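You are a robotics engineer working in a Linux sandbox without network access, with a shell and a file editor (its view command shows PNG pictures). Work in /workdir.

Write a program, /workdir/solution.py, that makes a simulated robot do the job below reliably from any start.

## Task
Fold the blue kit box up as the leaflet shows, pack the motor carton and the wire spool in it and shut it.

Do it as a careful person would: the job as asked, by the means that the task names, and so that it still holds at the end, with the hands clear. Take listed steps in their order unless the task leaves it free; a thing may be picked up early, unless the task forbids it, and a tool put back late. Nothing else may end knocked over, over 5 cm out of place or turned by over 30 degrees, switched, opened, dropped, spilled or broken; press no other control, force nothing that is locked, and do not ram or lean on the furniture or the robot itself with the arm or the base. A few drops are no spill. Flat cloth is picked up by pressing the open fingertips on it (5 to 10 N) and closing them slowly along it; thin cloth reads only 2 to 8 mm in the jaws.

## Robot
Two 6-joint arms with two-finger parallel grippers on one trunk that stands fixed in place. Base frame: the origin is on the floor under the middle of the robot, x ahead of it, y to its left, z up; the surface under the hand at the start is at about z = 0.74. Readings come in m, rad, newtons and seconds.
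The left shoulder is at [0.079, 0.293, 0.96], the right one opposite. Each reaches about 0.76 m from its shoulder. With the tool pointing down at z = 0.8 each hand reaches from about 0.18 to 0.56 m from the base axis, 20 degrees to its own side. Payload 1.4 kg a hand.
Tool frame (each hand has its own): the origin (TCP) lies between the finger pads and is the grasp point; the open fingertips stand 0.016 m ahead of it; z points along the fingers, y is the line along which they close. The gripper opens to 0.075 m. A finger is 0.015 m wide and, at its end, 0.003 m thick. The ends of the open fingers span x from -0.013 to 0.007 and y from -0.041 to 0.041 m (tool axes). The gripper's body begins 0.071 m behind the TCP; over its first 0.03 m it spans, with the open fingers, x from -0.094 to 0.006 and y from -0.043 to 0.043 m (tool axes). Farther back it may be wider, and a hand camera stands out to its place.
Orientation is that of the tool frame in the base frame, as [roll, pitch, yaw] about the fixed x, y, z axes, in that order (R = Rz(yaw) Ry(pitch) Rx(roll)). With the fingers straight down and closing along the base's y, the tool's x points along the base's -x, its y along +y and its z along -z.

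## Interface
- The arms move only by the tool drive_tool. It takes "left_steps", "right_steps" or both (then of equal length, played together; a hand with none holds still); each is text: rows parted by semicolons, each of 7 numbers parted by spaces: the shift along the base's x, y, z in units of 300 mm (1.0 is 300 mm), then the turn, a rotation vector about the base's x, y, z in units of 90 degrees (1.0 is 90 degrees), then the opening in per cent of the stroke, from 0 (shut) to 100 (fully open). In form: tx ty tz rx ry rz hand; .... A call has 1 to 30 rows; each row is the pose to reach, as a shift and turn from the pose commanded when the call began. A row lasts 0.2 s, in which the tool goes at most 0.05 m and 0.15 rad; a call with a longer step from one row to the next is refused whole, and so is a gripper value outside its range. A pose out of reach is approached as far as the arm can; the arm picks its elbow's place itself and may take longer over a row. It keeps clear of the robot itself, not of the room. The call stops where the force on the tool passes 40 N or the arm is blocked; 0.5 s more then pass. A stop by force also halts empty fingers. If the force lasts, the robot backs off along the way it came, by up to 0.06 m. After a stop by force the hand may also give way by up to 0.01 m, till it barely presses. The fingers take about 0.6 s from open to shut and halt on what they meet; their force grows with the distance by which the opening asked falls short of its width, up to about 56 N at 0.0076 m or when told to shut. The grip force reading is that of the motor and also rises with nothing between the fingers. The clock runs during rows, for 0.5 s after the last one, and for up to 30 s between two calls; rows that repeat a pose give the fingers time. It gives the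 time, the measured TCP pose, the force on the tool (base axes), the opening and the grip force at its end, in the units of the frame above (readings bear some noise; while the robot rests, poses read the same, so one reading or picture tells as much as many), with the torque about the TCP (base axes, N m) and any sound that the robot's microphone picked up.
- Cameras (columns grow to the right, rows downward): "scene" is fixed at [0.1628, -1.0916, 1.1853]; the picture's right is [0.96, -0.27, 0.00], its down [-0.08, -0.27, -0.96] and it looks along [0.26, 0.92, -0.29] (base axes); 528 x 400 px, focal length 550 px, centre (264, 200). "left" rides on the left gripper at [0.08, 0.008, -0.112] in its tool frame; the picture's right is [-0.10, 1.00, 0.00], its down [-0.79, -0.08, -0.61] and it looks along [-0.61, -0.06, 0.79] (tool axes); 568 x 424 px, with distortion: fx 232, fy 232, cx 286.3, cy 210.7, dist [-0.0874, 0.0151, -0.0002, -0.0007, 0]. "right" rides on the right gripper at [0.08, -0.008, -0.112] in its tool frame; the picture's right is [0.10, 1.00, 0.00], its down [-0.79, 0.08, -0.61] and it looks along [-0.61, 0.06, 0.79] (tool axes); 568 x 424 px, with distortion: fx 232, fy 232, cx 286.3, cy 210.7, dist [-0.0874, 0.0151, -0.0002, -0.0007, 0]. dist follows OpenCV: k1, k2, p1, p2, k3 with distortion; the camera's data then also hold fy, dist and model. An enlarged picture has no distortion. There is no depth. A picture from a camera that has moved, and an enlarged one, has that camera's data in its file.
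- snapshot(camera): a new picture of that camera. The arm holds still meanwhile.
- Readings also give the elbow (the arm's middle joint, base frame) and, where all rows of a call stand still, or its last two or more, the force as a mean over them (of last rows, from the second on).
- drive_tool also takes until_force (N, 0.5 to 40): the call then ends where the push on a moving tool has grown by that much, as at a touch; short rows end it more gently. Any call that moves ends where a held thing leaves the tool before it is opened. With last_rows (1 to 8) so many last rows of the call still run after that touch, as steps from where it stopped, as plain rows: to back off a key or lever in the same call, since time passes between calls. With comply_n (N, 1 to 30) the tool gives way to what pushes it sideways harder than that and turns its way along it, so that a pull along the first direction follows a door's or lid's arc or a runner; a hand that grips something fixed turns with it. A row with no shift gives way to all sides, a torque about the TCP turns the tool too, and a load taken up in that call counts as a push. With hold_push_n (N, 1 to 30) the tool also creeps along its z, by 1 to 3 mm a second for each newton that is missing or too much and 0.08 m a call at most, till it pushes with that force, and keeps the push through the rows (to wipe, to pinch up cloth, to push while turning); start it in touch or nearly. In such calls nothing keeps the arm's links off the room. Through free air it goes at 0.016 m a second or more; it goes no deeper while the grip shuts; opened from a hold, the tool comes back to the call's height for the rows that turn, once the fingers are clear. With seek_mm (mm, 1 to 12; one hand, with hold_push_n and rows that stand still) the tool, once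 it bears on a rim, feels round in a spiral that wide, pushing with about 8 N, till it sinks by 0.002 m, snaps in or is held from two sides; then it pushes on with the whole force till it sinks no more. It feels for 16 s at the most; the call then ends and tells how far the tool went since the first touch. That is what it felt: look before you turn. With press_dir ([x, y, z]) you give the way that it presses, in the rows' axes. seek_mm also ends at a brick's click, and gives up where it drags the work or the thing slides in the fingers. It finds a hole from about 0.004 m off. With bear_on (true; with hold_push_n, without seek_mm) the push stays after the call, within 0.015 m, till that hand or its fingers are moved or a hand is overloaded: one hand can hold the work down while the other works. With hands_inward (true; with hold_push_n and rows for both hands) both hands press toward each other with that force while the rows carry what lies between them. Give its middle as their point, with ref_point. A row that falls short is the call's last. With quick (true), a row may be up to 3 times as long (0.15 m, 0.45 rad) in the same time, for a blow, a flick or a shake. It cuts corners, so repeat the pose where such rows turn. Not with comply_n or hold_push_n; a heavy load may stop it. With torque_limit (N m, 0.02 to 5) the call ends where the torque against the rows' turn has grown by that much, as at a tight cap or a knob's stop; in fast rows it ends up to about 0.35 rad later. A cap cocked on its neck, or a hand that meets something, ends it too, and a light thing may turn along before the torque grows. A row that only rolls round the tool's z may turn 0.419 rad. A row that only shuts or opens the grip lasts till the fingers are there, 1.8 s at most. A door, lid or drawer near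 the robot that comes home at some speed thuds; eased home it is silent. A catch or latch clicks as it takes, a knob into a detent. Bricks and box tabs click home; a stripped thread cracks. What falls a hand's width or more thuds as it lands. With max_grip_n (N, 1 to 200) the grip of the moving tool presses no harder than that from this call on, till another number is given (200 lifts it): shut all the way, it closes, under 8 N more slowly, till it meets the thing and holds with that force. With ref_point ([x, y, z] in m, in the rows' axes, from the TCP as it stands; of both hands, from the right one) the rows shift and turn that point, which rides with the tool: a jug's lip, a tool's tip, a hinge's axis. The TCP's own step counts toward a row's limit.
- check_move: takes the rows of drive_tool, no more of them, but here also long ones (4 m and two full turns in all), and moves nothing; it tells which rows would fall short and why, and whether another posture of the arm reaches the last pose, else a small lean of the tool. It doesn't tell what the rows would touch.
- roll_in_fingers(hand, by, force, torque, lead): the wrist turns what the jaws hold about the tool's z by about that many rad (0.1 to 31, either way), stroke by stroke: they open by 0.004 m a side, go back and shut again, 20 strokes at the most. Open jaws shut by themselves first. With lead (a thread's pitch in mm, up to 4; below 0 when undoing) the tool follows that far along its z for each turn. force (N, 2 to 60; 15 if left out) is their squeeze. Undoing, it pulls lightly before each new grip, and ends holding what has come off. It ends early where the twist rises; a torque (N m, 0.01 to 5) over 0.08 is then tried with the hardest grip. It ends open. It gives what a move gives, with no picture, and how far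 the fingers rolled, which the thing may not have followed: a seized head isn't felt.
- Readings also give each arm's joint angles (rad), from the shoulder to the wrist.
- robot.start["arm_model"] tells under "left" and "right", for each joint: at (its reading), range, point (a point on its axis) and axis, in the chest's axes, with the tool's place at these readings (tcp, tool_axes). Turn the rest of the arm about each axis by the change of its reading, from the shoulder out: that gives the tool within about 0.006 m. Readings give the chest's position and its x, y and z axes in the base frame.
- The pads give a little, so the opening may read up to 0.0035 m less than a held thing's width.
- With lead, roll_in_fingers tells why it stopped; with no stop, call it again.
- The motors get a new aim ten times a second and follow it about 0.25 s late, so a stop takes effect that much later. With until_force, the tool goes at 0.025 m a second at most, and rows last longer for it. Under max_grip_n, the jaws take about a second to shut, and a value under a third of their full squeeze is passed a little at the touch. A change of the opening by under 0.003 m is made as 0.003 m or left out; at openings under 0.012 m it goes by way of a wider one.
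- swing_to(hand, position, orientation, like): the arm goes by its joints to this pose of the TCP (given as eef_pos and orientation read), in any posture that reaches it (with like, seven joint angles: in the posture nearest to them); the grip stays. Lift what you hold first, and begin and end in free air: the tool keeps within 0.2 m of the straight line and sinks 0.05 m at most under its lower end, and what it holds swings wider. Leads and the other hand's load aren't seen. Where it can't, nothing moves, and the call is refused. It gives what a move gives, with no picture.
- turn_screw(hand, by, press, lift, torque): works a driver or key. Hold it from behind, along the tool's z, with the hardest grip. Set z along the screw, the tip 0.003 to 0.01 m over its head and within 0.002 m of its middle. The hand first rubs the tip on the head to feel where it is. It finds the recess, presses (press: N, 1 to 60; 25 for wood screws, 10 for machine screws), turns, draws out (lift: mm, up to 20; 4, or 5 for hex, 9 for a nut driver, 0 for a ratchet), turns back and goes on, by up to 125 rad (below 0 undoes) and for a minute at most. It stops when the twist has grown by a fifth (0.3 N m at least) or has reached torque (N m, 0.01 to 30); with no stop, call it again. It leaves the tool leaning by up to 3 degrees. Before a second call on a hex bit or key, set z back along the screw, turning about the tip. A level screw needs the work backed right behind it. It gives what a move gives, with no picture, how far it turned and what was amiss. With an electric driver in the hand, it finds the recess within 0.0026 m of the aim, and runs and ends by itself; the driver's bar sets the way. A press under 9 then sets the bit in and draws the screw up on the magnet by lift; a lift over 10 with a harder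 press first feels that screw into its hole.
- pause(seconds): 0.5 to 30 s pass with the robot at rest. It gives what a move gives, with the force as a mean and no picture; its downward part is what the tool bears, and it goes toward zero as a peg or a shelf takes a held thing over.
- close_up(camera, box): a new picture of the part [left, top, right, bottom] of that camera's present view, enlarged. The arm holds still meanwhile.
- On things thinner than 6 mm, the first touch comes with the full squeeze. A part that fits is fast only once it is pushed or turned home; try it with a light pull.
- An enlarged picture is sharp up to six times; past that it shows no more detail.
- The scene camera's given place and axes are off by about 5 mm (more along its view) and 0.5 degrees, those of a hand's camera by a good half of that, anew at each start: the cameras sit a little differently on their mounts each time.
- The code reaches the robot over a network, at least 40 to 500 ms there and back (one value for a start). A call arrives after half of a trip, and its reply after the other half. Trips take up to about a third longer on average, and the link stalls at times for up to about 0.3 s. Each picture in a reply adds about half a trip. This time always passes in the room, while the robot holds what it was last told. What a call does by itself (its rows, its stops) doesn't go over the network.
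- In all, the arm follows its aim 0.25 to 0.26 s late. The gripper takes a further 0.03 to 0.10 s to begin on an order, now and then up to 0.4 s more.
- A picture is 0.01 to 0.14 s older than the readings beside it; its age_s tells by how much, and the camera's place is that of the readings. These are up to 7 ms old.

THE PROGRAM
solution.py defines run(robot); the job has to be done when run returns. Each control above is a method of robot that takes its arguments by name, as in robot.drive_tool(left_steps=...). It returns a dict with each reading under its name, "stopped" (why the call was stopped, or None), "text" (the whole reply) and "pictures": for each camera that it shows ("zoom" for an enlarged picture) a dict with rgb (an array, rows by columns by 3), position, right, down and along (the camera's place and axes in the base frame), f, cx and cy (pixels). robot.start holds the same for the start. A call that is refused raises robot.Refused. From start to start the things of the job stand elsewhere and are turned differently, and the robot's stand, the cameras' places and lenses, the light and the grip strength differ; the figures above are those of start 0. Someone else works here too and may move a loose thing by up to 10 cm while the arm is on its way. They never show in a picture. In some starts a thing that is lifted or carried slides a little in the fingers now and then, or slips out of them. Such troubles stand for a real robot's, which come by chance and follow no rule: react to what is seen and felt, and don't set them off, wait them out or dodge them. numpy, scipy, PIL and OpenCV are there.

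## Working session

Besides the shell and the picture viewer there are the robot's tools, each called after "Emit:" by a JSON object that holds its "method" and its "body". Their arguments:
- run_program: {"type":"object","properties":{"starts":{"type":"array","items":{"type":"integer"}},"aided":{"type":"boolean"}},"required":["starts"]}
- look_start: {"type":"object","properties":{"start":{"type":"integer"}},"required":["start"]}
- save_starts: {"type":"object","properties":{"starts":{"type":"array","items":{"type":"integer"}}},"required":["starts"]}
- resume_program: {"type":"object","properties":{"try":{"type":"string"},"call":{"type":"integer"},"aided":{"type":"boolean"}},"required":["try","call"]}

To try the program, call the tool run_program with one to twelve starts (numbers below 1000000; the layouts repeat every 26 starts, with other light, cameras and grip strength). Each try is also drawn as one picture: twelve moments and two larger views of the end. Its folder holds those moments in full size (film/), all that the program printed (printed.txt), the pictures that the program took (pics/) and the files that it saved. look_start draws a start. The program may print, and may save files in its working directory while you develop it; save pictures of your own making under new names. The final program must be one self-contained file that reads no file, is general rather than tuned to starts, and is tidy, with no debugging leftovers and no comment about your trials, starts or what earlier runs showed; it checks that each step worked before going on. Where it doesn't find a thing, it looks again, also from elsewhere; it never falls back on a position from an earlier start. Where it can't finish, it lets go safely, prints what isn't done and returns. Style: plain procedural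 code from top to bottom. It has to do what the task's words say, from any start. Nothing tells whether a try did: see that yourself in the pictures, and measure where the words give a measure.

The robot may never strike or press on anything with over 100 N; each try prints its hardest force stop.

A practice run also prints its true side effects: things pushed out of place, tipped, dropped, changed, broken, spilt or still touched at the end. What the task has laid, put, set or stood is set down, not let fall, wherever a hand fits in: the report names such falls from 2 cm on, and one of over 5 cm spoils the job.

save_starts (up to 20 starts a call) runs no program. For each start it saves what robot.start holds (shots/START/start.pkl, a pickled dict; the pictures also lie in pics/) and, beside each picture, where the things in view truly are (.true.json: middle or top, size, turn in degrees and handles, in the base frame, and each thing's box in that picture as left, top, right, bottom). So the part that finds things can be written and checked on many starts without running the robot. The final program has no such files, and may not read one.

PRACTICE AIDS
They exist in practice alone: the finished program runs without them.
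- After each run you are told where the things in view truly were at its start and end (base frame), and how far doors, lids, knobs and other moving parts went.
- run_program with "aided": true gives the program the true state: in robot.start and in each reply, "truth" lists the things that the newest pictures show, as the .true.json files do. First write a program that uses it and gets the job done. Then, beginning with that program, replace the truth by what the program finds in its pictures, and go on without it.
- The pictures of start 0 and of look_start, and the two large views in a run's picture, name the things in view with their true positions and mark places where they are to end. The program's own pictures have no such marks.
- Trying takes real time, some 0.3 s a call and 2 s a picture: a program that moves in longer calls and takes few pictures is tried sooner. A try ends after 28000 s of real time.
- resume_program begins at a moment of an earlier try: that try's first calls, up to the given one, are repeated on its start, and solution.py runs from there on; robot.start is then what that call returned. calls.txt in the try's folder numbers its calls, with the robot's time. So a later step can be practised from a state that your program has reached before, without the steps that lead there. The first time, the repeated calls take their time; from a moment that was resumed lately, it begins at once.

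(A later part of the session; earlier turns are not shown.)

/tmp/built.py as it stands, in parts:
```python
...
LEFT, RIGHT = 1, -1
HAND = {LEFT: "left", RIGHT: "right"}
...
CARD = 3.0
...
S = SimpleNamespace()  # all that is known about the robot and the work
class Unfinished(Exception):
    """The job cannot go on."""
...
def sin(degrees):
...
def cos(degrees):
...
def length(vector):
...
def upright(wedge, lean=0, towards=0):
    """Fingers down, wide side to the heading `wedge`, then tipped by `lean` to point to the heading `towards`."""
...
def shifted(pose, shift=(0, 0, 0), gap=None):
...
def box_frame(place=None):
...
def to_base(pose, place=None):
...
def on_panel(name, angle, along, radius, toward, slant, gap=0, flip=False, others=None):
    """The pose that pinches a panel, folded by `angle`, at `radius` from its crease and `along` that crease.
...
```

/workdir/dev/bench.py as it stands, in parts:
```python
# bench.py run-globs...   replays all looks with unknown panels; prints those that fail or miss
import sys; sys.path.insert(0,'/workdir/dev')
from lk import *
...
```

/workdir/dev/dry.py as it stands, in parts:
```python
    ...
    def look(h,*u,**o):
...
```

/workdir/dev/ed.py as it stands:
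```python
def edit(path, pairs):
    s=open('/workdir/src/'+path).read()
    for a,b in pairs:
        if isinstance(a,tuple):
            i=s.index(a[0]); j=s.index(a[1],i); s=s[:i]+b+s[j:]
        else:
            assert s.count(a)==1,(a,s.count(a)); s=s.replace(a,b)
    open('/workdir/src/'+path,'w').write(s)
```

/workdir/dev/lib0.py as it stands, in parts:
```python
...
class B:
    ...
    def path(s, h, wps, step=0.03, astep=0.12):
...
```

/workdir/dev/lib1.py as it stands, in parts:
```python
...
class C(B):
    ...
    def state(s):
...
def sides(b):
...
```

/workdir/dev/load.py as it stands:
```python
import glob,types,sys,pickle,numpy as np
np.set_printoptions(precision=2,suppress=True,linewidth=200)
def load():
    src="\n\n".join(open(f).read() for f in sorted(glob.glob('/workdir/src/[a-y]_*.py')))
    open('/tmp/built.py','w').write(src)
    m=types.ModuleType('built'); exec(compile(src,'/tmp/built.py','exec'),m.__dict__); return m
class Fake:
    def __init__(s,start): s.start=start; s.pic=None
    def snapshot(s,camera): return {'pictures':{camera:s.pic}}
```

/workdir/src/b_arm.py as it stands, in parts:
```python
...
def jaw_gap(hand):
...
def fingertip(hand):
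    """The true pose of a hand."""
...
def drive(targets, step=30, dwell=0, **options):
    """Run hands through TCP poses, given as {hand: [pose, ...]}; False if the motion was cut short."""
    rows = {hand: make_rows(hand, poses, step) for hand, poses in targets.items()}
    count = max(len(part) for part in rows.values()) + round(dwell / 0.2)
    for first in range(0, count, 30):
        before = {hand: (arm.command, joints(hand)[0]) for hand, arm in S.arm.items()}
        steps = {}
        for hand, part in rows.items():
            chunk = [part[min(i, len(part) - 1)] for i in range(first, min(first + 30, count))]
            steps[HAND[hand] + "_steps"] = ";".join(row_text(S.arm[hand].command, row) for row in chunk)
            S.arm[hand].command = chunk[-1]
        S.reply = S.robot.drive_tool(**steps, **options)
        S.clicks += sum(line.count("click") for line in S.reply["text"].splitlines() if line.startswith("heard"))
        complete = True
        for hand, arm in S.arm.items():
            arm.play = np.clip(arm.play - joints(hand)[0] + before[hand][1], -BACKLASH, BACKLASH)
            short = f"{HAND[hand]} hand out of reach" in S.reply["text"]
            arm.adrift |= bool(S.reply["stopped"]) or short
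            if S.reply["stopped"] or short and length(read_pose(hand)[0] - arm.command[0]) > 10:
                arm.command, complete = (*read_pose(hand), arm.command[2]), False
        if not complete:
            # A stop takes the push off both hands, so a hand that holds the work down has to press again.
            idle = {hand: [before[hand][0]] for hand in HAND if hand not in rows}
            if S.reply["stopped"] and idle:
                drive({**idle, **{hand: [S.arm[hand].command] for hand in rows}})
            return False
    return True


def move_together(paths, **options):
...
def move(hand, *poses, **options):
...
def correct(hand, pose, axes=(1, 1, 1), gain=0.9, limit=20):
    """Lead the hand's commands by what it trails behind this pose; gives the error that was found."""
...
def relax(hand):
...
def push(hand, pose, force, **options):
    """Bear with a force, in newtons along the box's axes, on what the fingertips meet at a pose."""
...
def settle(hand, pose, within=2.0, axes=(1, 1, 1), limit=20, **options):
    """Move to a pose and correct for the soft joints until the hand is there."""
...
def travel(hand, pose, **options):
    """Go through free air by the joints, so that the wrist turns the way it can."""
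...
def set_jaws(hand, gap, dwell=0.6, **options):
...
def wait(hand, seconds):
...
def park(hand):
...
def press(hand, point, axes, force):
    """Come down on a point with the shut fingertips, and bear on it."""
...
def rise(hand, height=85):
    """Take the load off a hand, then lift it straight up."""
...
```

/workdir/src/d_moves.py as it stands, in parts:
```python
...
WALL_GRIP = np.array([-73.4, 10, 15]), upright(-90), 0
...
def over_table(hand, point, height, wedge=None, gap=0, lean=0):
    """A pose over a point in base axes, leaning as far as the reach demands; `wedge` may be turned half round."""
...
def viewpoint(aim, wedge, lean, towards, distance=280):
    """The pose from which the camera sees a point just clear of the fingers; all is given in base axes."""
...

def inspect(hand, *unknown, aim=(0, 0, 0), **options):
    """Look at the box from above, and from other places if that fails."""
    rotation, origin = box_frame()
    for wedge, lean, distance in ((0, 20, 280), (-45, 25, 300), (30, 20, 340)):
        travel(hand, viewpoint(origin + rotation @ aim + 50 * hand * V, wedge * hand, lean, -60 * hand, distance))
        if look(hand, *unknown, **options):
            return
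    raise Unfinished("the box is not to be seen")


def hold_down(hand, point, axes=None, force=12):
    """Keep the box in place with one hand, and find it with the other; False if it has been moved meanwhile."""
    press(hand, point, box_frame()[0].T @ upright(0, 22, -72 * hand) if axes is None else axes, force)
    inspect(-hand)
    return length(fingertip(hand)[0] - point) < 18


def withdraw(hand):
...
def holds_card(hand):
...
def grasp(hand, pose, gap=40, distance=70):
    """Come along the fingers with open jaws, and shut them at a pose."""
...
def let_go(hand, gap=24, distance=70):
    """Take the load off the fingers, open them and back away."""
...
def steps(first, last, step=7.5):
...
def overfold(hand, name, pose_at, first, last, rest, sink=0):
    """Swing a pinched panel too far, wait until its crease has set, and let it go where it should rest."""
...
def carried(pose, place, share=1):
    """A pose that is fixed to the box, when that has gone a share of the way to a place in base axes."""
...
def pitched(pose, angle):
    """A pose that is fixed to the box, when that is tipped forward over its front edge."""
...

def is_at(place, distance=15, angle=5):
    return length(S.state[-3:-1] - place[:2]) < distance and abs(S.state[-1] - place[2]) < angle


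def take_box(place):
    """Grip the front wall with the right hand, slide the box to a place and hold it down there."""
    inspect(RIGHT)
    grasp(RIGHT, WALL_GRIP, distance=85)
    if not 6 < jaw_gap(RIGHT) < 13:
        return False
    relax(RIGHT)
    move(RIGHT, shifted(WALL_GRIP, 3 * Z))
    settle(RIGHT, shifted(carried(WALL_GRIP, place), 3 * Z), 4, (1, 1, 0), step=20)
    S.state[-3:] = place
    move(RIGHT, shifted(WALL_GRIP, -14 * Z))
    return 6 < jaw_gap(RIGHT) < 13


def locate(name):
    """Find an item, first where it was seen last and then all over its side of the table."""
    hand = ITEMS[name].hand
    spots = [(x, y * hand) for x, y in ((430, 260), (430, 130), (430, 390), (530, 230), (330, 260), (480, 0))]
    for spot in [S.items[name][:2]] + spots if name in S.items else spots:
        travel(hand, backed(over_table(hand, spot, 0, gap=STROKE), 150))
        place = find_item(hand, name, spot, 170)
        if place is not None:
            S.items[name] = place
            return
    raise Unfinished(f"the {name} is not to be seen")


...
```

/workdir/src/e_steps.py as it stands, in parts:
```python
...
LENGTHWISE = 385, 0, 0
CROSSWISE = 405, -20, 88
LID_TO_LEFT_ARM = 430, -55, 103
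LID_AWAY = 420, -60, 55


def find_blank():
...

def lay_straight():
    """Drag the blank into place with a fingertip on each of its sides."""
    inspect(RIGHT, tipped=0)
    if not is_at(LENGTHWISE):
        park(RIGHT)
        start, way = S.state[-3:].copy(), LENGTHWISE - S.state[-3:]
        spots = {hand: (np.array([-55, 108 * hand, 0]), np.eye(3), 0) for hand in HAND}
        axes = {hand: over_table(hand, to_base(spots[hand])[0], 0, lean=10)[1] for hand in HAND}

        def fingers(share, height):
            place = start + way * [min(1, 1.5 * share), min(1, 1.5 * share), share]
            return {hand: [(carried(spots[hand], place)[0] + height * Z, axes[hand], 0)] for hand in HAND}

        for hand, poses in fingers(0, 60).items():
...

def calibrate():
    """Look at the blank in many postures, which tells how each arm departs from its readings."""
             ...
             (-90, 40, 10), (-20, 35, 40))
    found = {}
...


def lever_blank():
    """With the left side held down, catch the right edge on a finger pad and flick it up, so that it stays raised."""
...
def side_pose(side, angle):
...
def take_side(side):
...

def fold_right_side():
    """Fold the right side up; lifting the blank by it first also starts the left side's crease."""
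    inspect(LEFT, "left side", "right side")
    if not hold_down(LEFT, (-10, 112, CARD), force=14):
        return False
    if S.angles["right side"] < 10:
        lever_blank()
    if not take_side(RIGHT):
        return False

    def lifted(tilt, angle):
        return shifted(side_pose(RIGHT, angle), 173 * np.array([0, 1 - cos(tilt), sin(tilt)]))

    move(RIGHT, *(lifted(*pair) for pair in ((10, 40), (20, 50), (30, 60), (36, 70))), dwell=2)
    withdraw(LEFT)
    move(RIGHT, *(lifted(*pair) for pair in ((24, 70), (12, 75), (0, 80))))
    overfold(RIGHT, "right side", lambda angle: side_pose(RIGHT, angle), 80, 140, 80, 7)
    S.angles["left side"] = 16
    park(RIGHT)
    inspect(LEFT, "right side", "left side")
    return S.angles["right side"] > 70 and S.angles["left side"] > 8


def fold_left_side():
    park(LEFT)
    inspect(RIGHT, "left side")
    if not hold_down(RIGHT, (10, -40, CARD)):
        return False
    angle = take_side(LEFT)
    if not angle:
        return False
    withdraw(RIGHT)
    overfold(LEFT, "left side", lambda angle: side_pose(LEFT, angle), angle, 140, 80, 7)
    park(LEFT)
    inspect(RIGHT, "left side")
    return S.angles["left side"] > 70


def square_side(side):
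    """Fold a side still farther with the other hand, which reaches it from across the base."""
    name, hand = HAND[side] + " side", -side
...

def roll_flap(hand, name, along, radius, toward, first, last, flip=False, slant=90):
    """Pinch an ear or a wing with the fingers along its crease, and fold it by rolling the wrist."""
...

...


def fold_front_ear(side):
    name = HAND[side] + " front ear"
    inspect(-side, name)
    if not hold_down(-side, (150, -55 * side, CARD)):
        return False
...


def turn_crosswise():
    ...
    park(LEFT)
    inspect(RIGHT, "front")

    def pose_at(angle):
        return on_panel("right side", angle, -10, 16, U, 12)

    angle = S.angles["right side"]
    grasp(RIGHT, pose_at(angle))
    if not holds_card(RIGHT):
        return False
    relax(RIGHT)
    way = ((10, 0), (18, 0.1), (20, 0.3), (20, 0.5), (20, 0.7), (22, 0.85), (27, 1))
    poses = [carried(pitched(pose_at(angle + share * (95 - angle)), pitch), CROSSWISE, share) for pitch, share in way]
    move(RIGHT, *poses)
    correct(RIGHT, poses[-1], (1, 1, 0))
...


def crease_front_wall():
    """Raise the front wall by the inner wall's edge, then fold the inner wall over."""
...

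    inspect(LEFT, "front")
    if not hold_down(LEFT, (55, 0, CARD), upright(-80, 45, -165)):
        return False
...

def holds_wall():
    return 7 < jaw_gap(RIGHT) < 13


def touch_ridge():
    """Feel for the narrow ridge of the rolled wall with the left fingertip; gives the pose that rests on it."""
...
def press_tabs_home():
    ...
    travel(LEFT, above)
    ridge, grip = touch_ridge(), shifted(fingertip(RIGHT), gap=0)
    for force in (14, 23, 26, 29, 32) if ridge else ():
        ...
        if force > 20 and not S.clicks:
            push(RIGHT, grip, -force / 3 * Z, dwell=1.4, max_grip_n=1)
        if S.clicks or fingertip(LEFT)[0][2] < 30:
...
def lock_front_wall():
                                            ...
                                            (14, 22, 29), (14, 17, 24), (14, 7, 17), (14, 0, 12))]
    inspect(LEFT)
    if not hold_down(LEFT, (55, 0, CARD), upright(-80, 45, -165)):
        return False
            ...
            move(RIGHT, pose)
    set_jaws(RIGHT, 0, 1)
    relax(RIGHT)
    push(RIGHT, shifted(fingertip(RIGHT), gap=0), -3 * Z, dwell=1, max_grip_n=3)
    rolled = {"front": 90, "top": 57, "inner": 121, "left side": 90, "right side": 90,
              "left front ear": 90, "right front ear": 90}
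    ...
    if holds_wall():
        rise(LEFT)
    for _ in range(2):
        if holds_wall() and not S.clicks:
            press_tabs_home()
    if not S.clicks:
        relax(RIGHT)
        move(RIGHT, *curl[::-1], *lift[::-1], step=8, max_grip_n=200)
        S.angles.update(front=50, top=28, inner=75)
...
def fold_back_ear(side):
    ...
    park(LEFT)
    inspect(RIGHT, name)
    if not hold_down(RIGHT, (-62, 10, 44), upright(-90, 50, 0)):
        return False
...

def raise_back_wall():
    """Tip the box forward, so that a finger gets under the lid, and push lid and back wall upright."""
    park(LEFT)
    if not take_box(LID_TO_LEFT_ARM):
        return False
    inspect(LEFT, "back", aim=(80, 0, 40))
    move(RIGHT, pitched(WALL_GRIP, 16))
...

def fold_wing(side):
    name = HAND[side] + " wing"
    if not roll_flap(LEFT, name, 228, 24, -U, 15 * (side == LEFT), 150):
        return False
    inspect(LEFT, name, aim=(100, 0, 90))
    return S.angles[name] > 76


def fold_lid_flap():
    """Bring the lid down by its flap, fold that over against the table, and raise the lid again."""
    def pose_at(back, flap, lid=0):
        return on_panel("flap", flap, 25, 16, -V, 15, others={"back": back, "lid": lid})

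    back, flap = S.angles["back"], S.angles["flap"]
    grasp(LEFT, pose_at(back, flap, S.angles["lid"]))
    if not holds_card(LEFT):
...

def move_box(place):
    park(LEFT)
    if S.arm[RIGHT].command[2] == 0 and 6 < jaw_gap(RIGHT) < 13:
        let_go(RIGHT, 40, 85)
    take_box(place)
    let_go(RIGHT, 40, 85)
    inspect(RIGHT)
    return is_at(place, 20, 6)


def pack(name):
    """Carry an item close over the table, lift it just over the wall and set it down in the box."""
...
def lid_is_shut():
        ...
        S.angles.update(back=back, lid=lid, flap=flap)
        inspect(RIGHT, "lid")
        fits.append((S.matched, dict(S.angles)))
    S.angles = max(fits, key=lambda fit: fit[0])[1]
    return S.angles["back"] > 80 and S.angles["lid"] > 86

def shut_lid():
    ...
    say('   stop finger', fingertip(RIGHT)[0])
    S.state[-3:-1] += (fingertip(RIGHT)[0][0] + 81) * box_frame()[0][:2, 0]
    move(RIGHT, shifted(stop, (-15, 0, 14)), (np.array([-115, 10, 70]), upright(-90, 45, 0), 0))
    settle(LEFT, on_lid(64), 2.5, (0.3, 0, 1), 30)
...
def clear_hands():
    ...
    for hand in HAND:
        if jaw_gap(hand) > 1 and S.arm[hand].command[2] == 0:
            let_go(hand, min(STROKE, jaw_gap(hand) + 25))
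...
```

```bash
cd /workdir && cat > /tmp/e1.py <<'E'
import sys; sys.path.insert(0,'/workdir/dev')
from ed import edit
edit('b_arm.py', [
('''            if S.reply["stopped"] and idle:
                drive({**idle, **{hand: [S.arm[hand].command] for hand in rows}})
''','''            for _ in range(3 if idle else 0):
                if S.reply["stopped"]:
                    drive({**idle, **{hand: [S.arm[hand].command] for hand in rows}})
'''),
])
edit('d_moves.py', [
(('def inspect(', 'def hold_down('), '''def is_seen(hand, *unknown, aim=(0, 0, 0), **options):
    """Look at the box from above, and from other places if that fails."""
    rotation, origin = box_frame()
    for wedge, lean, distance in ((0, 20, 280), (-45, 25, 300), (30, 20, 340)):
        travel(hand, viewpoint(origin + rotation @ aim + 50 * hand * V, wedge * hand, lean, -60 * hand, distance))
        if look(hand, *unknown, **options):
            return True
    return False


def inspect(hand, *unknown, **options):
    """Find the box; a panel that shows from nowhere keeps the angle that it should have."""
    if not (is_seen(hand, *unknown, **options) or unknown and is_seen(hand, **options)):
        raise Unfinished("the box is not to be seen")


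'''),
(('def take_box(', 'def locate('), '''def note_slide(distance):
    S.state[-3:-1] += distance * box_frame()[0][:2, 0]


def drag_blank(place):
    """Drag the flat blank with a fingertip on each of its sides."""
    spots = {hand: (np.array([-55, 108 * hand, CARD]), np.eye(3), 0) for hand in HAND}
    axes = {hand: over_table(hand, to_base(spots[hand])[0], 0, lean=10)[1] for hand in HAND}
    for hand in HAND:
        press(hand, spots[hand][0], axes[hand], 7)
    way = place - S.state[-3:]
    count = int(max(length(way[:2]) / 10, abs(way[2]) / 5)) + 1
    for share in np.minimum(1, np.arange(1, count + 3) / count):
        there = S.state[-3:] + way * [min(1, 1.5 * share), min(1, 1.5 * share), share]
        poses = {hand: [(carried(spots[hand], there)[0], axes[hand], 0)] for hand in HAND}
        for hand, arm in S.arm.items():
            ahead = poses[hand][0][0] - fingertip(hand)[0]
            arm.push = box_frame()[0] @ np.r_[4.5 * ahead[:2] / max(10, length(ahead[:2])), -7]
        move_together(poses, step=8)
    for hand in HAND:
        relax(hand)
    move_together({hand: [shifted(fingertip(hand), height * Z, 0) for height in (2, 70)] for hand in HAND})
    S.state[-3:] = place


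def carry_by_side(place, pitch=0):
    """Take the box to a place by its raised right side, and tip it forward on the way."""
    def pose_at(angle, part):
        return pitched(on_panel("right side", angle, -10, 16, U, 12), part * pitch)

    angle = S.angles["right side"]
    grasp(RIGHT, pose_at(angle, 0))
    if holds_card(RIGHT):
        relax(RIGHT)
        way = ((0.37, 0), (0.67, 0.1), (0.74, 0.3), (0.74, 0.5), (0.74, 0.7), (0.81, 0.85), (1, 1))
        poses = [carried(pose_at(angle + share * (95 - angle), part), place, share) for part, share in way]
        move(RIGHT, *poses)
        correct(RIGHT, poses[-1], (1, 1, 0))
        S.state[-3:] = place
        move(RIGHT, pose_at(95, 1), dwell=2)
        move(RIGHT, *(pose_at(95, part) for part in (0.55, 0.25, 0)))
    let_go(RIGHT, 40)


def holds_wall():
    return 7 < jaw_gap(RIGHT) < 13


def take_box(place):
    """Grip the locked front wall with the right hand, slide the box to a place and hold it down there."""
    grasp(RIGHT, WALL_GRIP, distance=85)
    if not holds_wall():
        return False
    relax(RIGHT)
    move(RIGHT, shifted(WALL_GRIP, 3 * Z))
    settle(RIGHT, shifted(carried(WALL_GRIP, place), 3 * Z), 4, (1, 1, 0), step=20)
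    S.state[-3:] = place
    move(RIGHT, shifted(WALL_GRIP, -14 * Z))
    return holds_wall()


def station(hand, place, *unknown, distance=22, angle=8):
    """Find the box with this hand's camera, and bring it to a place if it is not there."""
    for _ in range(6):
        inspect(hand, *unknown)
        if is_at(place, distance, angle):
            return
        for other in HAND:
            park(other)
        if "front" in S.locked:
            take_box(place)
            let_go(RIGHT, 40, 85)
        elif S.angles["right side"] > 40:
            carry_by_side(place)
        else:
            drag_blank(place)
        park(-hand)
    raise Unfinished("the box does not come within reach")


'''),
('def is_at(place, distance=15, angle=5):','def is_at(place, distance, angle):'),
])
edit('e_steps.py', [
(('def lay_straight(', 'def calibrate('), '''def lay_straight():
    station(RIGHT, LENGTHWISE, distance=14, angle=4)
    return True


'''),
(('def fold_right_side(', 'def roll_flap('), '''def fold_right_side():
    """Fold the right side up; lifting the blank by it first also starts the left side's crease."""
    station(LEFT, LENGTHWISE, "left side", "right side")
    if not hold_down(LEFT, (-10, 112, CARD), force=14):
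        return False
    if S.angles["right side"] < 10:
        lever_blank()
    if not take_side(RIGHT):
        return False

    def lifted(tilt, angle):
        return shifted(side_pose(RIGHT, angle), 173 * np.array([0, 1 - cos(tilt), sin(tilt)]))

    move(RIGHT, *(lifted(*pair) for pair in ((10, 40), (20, 50), (30, 60), (38, 72))), dwell=2)
    withdraw(LEFT)
    move(RIGHT, *(lifted(*pair) for pair in ((24, 70), (12, 75), (0, 80))))
    overfold(RIGHT, "right side", lambda angle: side_pose(RIGHT, angle), 80, 112, 64, 7)
    S.angles["left side"] = 10
    park(RIGHT)
    inspect(LEFT, "right side", "left side")
    return S.angles["right side"] > 50 and S.angles["left side"] > 5


def fold_left_side():
    park(LEFT)
    station(RIGHT, LENGTHWISE, "left side")
    if not hold_down(RIGHT, (10, -40, CARD)):
        return False
    angle = take_side(LEFT)
    if not angle:
        return False
    overfold(LEFT, "left side", lambda angle: side_pose(LEFT, angle), angle, 105, 60, 4)
    withdraw(RIGHT)
    inspect(LEFT, "left side")
    return S.angles["left side"] > 48


def square_side(side):
    """Push a side far over with a fingertip from outside, so that it springs back to upright."""
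    def finger(angle):
        clear = 1.5 + 3 * sin(angle)
        v, z = 86.5 + 33 * cos(angle) + clear * sin(angle), 1.5 + 33 * sin(angle) - clear * cos(angle)
        return np.array([0, side * v, z]), upright(0, 12, -90 * side), 0

    name = HAND[side] + " side"
    park(side)
    station(-side, LENGTHWISE, name)
    if not hold_down(-side, (10, -40 * side, CARD)):
        return False
    travel(side, shifted(finger(90), (0, 42 * side, 50)))
    move(side, shifted(finger(90), (0, 38 * side, -3)))
    for last in (151, 156, 161):
        move(side, *(finger(angle) for angle in steps(80, last, 15)), step=12)
        settle(side, finger(last), 1.5, (0, 0.4, 1))
        wait(side, 3)
        relax(side)
        move(side, *(finger(angle) for angle in steps(last, 75, 15)), shifted(finger(90), (0, 25 * side, 50)))
        S.angles[name] = 0.58 * last
        inspect(side, name)
        if S.angles[name] > 84:
            break
        travel(side, shifted(finger(90), (0, 25 * side, 50)))
    withdraw(-side)
    return S.angles[name] > 80


'''),
('''    inspect(-side, name)
    if not hold_down(-side, (150, -55 * side, CARD)):''','''    station(-side, LENGTHWISE, name)
    if not hold_down(-side, (70, -45 * side, CARD)):'''),
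(('    inspect(RIGHT, "front")\n\n    def pose_at(angle):\n        return on_panel("right side"', 'def crease_front_wall'), '''    inspect(RIGHT, "front")
    carry_by_side(CROSSWISE, 27)
    S.angles["front"] = 10
    inspect(RIGHT, "front", moved=20)
    return S.angles["front"] > 6


'''),
('''    inspect(LEFT, "front")
    if not hold_down(LEFT, (55''','''    station(LEFT, CROSSWISE, "front")
    if not hold_down(LEFT, (55'''),
('''def holds_wall():
    return 7 < jaw_gap(RIGHT) < 13


''',''),
('''    inspect(LEFT)
    if not hold_down(LEFT, (55''','''    station(LEFT, CROSSWISE)
    if not hold_down(LEFT, (55'''),
('''    relax(RIGHT)
    push(RIGHT, shifted(fingertip(RIGHT), gap=0), -3 * Z, dwell=1, max_grip_n=3)
''','''    relax(RIGHT)
    push(RIGHT, shifted(fingertip(RIGHT), gap=LOOSE), -3 * Z, dwell=1.4)
    note_slide(fingertip(RIGHT)[0][0] - WALL_GRIP[0][0])
'''),
('ridge, grip = touch_ridge(), shifted(fingertip(RIGHT), gap=0)','ridge, grip = touch_ridge(), shifted(fingertip(RIGHT), gap=LOOSE)'),
('dwell=1.4, max_grip_n=1)','dwell=1.4)'),
('step=8, max_grip_n=200)','step=8)'),
('LID_AWAY = 420, -60, 55\n','LID_AWAY = 420, -60, 55\nLOOSE = 10  # the jaw gap that keeps the rolled wall together and still lets it slide\n'),
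('''    inspect(RIGHT, name)
    if not hold_down(RIGHT, (-62''','''    station(RIGHT, CROSSWISE, name)
    if not hold_down(RIGHT, (-62'''),
('''def raise_back_wall():
    """Tip the box forward, so that a finger gets under the lid, and push lid and back wall upright."""
    park(LEFT)
    if not take_box(LID_TO_LEFT_ARM):
        return False
''','''def hold_box():
    """Have the right hand hold the box where the left one reaches the lid."""
    if holds_wall():
        return True
    park(LEFT)
    inspect(RIGHT)
    return take_box(LID_TO_LEFT_ARM)


def raise_back_wall():
    """Tip the box forward, so that a finger gets under the lid, and push lid and back wall upright."""
    if not hold_box():
        return False
'''),
(('def fold_wing(', 'def fold_lid_flap('), '''def fold_wing(side):
    name = HAND[side] + " wing"
    if not holds_wall() and hold_box():
        inspect(LEFT, "back", name, aim=(100, 0, 90))
    if not holds_wall() or not roll_flap(LEFT, name, 228, 24, -U, 15 * (side == LEFT), 157):
        return False
    inspect(LEFT, name, aim=(100, 0, 90))
    return S.angles[name] > 80


'''),
('''    back, flap = S.angles["back"], S.angles["flap"]
    grasp(LEFT''','''    if not holds_wall() and hold_box():
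        inspect(LEFT, "back", "flap", aim=(100, 0, 90))
    back, flap = S.angles["back"], S.angles["flap"]
    grasp(LEFT'''),
(('def move_box(', 'def pack('), '''def move_box(place):
    park(LEFT)
    if holds_wall():
        let_go(RIGHT, 40, 85)
    station(RIGHT, place, distance=18, angle=6)
    return True


'''),
('''        inspect(RIGHT, "lid")
        fits.append((S.matched, dict(S.angles)))
''','''        fits.append((S.matched if is_seen(RIGHT, "lid") else 0, dict(S.angles)))
'''),
('''        fits.append((S.matched if is_seen(RIGHT, "lid") else 0, dict(S.angles)))
''','''        seen = is_seen(RIGHT, "lid")
        fits.append((seen * S.matched, dict(S.angles)))
'''),
('''    S.angles = max(fits, key=lambda fit: fit[0])[1]
''','''    S.angles = max(fits[::-1], key=lambda fit: fit[0])[1]
'''),
('''    S.state[-3:-1] += (fingertip(RIGHT)[0][0] + 81) * box_frame()[0][:2, 0]
''','''    note_slide(fingertip(RIGHT)[0][0] + 81)
'''),
])
E
python /tmp/e1.py && cat dev/dry.py && sh dev/b.sh 25 3 && python dev/dry.py 5 11 2>&1 | tail -150 | cut -c1-150 | grep -i 'stage\|GAP\|REACH\|Error\|line'
```

```text
"""kinematic dry run: python dev/dry.py first last [start]  -> reach and arm gap margins"""
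import sys,pickle,inspect as I; sys.path.insert(0,'dev')
from load import *
from coll import *
def dry(first,last,start=14,patch=None,quiet=False,off=(0,0,0),gaplim=30,reachlim=0.1):
    m=load(); S=m.S; m.begin(Fake(pickle.load(open('shots/%d/start.pkl'%start,'rb'))))
    Q={h:m.joints(h) for h in (1,-1)}; log=[]; cur=[0]
    m.joints=lambda h:Q[h]; m.read_pose=lambda h:m.forward(h,Q[h])[:2]
    def jaw(h):
        f=[x.function for x in I.stack()[1:3]]
        return 9 if f[0] in('take_box','move_box') else m.ITEMS['carton' if h==1 else 'spool'].width if f[0]=='holds_item' else 2 if f[0]=='holds_card' else S.arm[h].command[2]
    m.jaw_gap=jaw
    def drive(targets,step=30,dwell=0,**o):
        rows={h:m.make_rows(h,p,step) for h,p in targets.items()}; gap=low=999; rch=min(m.inverse(h,*p[:2],m.inverse(h,*rows[h][-1][:2],Q[h])[0] if p is ps[-1] else None)[1] for h,ps in targets.items() for p in ps); which=9
        for i in range(max(map(len,rows.values()))):
            for h,r in rows.items():
                row=r[min(i,len(r)-1)]; Q[h],mg=m.inverse(h,row[0],row[1],Q[h]); S.arm[h].command=row
                low=min(low,body_gap(m.forward,h,Q[h]))
                if mg<rch+0.001 or mg<0.001: rch=min(mg,rch); which=int(np.minimum(Q[h]-S.arm[h].limits[0],S.arm[h].limits[1]-Q[h]).argmin())
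            gap=min(gap,clearance(m.forward,Q[1],Q[-1]))
        st=[x for x in I.stack() if x.filename=='/tmp/built.py'][::-1]
        log.append((cur[0],'>'.join('%s:%d'%(x.function,x.lineno) if n==len([y for y in st if y.function=='<lambda>']) else x.function for n,x in enumerate(st) if x.function not in('<lambda>','move','move_together')),''.join(m.HAND[h][0] for h in rows),gap,rch,which,low)); return True
    m.drive=drive
    def look(h,*u,**o):
        if cur[0]==5 and S.angles['right side']==0: pass
        return True
    m.look=look; m.find_item=lambda h,n,near,*a:np.r_[near[:2],20]
    S.state[-3:]=np.add(m.LENGTHWISE,off); S.items={n:np.r_[i.aside,20] for n,i in m.ITEMS.items()}
    pu=m.push
    def push(h,p,f,**o):
        S.clicks+=cur[0]>=13 and p[0][2]>40; return pu(h,p,0*np.array(f),**o)
    m.push=push
    if patch: patch(m)
    for n,(t,step) in enumerate(m.STEPS[:last]):
        cur[0]=n
        if n<5: continue
        if n==5: m.park(1); m.park(-1)
        if not step() and not quiet and n>=first: print(n,'returned False')
    out=[l for l in log if l[0]>=first and (l[3]<gaplim or l[4]<reachlim or l[6]<25)]
    if not quiet:
        for l in out: print('%d %s %s'%l[:3],'GAP %.0f'%l[3] if l[3]<gaplim else '','REACH %.2f j%d'%l[4:6] if l[4]<reachlim else '','BODY %.0f'%l[6] if l[6]<25 else '')
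    return m,log
if __name__=='__main__': dry(*map(int,sys.argv[1:]))
6 fold_left_side:1140>overfold l GAP 21  
```

```bash
cd /workdir && cat > /tmp/e1.py <<'E'
import sys; sys.path.insert(0,'/workdir/dev')
from ed import edit
edit('e_steps.py', [
('''    set_jaws(RIGHT, 0, 1)
    relax(RIGHT)
''','''    set_jaws(RIGHT, 0, 1)
    together = holds_wall()
    relax(RIGHT)
'''),
('''    if holds_wall():
        rise(LEFT)
    for _ in range(2):
        if holds_wall() and not S.clicks:
''','''    rise(LEFT)
    for _ in range(2):
        if together and not S.clicks:
'''),
('if jaw_gap(hand) > 1 and S.arm[hand].command[2] == 0:','if jaw_gap(hand) > 1 and S.arm[hand].command[2] <= LOOSE:'),
])
E
python /tmp/e1.py && sed -i "s/return 9 if f\[0\] in('take_box','move_box')/return 9 if f[0]=='holds_wall' and S.arm[h].command[2]<12 and cur[0]>=13 and abs(m.read_pose(h)[0][1])<250/" dev/dry.py && sh dev/b.sh 25 3 && python dev/dry.py 5 25 2>&1 | tail -50 | cut -c1-150
```

```text
Traceback (most recent call last):
  File "/workdir/dev/dry.py", line 43, in <module>
    if __name__=='__main__': dry(*map(int,sys.argv[1:]))
                             ~~~^^^^^^^^^^^^^^^^^^^^^^^^
  File "/workdir/dev/dry.py", line 38, in dry
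    if not step() and not quiet and n>=first: print(n,'returned False')
           ~~~~^^
  File "/tmp/built.py", line 1481, in shut_lid
    say('   stop finger', fingertip(RIGHT)[0])
    ^^^
NameError: name 'say' is not defined
```

```bash
cd /workdir && sed -i "/say('   stop finger'/d" src/e_steps.py && sed -i "s/    m.look=look;/    S.matched=100; m.look=look;/" dev/dry.py && sh dev/b.sh 25 3 && python dev/dry.py 5 25 2>&1 | tail -50 | cut -c1-150
```

```text
24 returned False
5 fold_right_side:1116>take_side>scoop>settle r   BODY 23
5 fold_right_side:1116>take_side>scoop r   BODY 11
6 fold_left_side:1137>take_side>scoop>settle l   BODY 20
6 fold_left_side:1137>take_side>scoop l   BODY 15
6 fold_left_side:1140>overfold l GAP 21  
9 fold_front_ear:1193>roll_flap>grasp>settle l   BODY 4
9 fold_front_ear:1193>roll_flap>grasp>set_jaws l   BODY 4
9 fold_front_ear:1193>roll_flap>overfold l   BODY 15
10 fold_front_ear:1193>roll_flap>grasp>settle r   BODY 8
10 fold_front_ear:1193>roll_flap>grasp>set_jaws r   BODY 8
10 fold_front_ear:1193>roll_flap>overfold r   BODY 19
16 raise_back_wall:1357>reach_under_lid>travel l  REACH -0.05 j3 
16 raise_back_wall:1357>reach_under_lid l  REACH 0.08 j3 
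17 fold_wing:1371>roll_flap>grasp>travel l  REACH -0.61 j5 
17 fold_wing:1371>roll_flap>grasp>settle l  REACH -0.43 j5 BODY 17
17 fold_wing:1371>roll_flap>grasp>settle l  REACH -0.44 j5 BODY 15
17 fold_wing:1371>roll_flap>grasp>set_jaws l  REACH -0.00 j5 BODY 15
17 fold_wing:1371>roll_flap>overfold l  REACH -0.33 j5 BODY 20
18 fold_wing:1371>roll_flap>grasp>travel l  REACH -0.11 j3 
18 fold_wing:1371>roll_flap>grasp>settle l  REACH 0.09 j2 
18 fold_wing:1371>roll_flap>overfold l  REACH -0.41 j5 
18 fold_wing:1371>roll_flap>overfold l  REACH -0.31 j5 
24 shut_lid:1480 l GAP 19  
```

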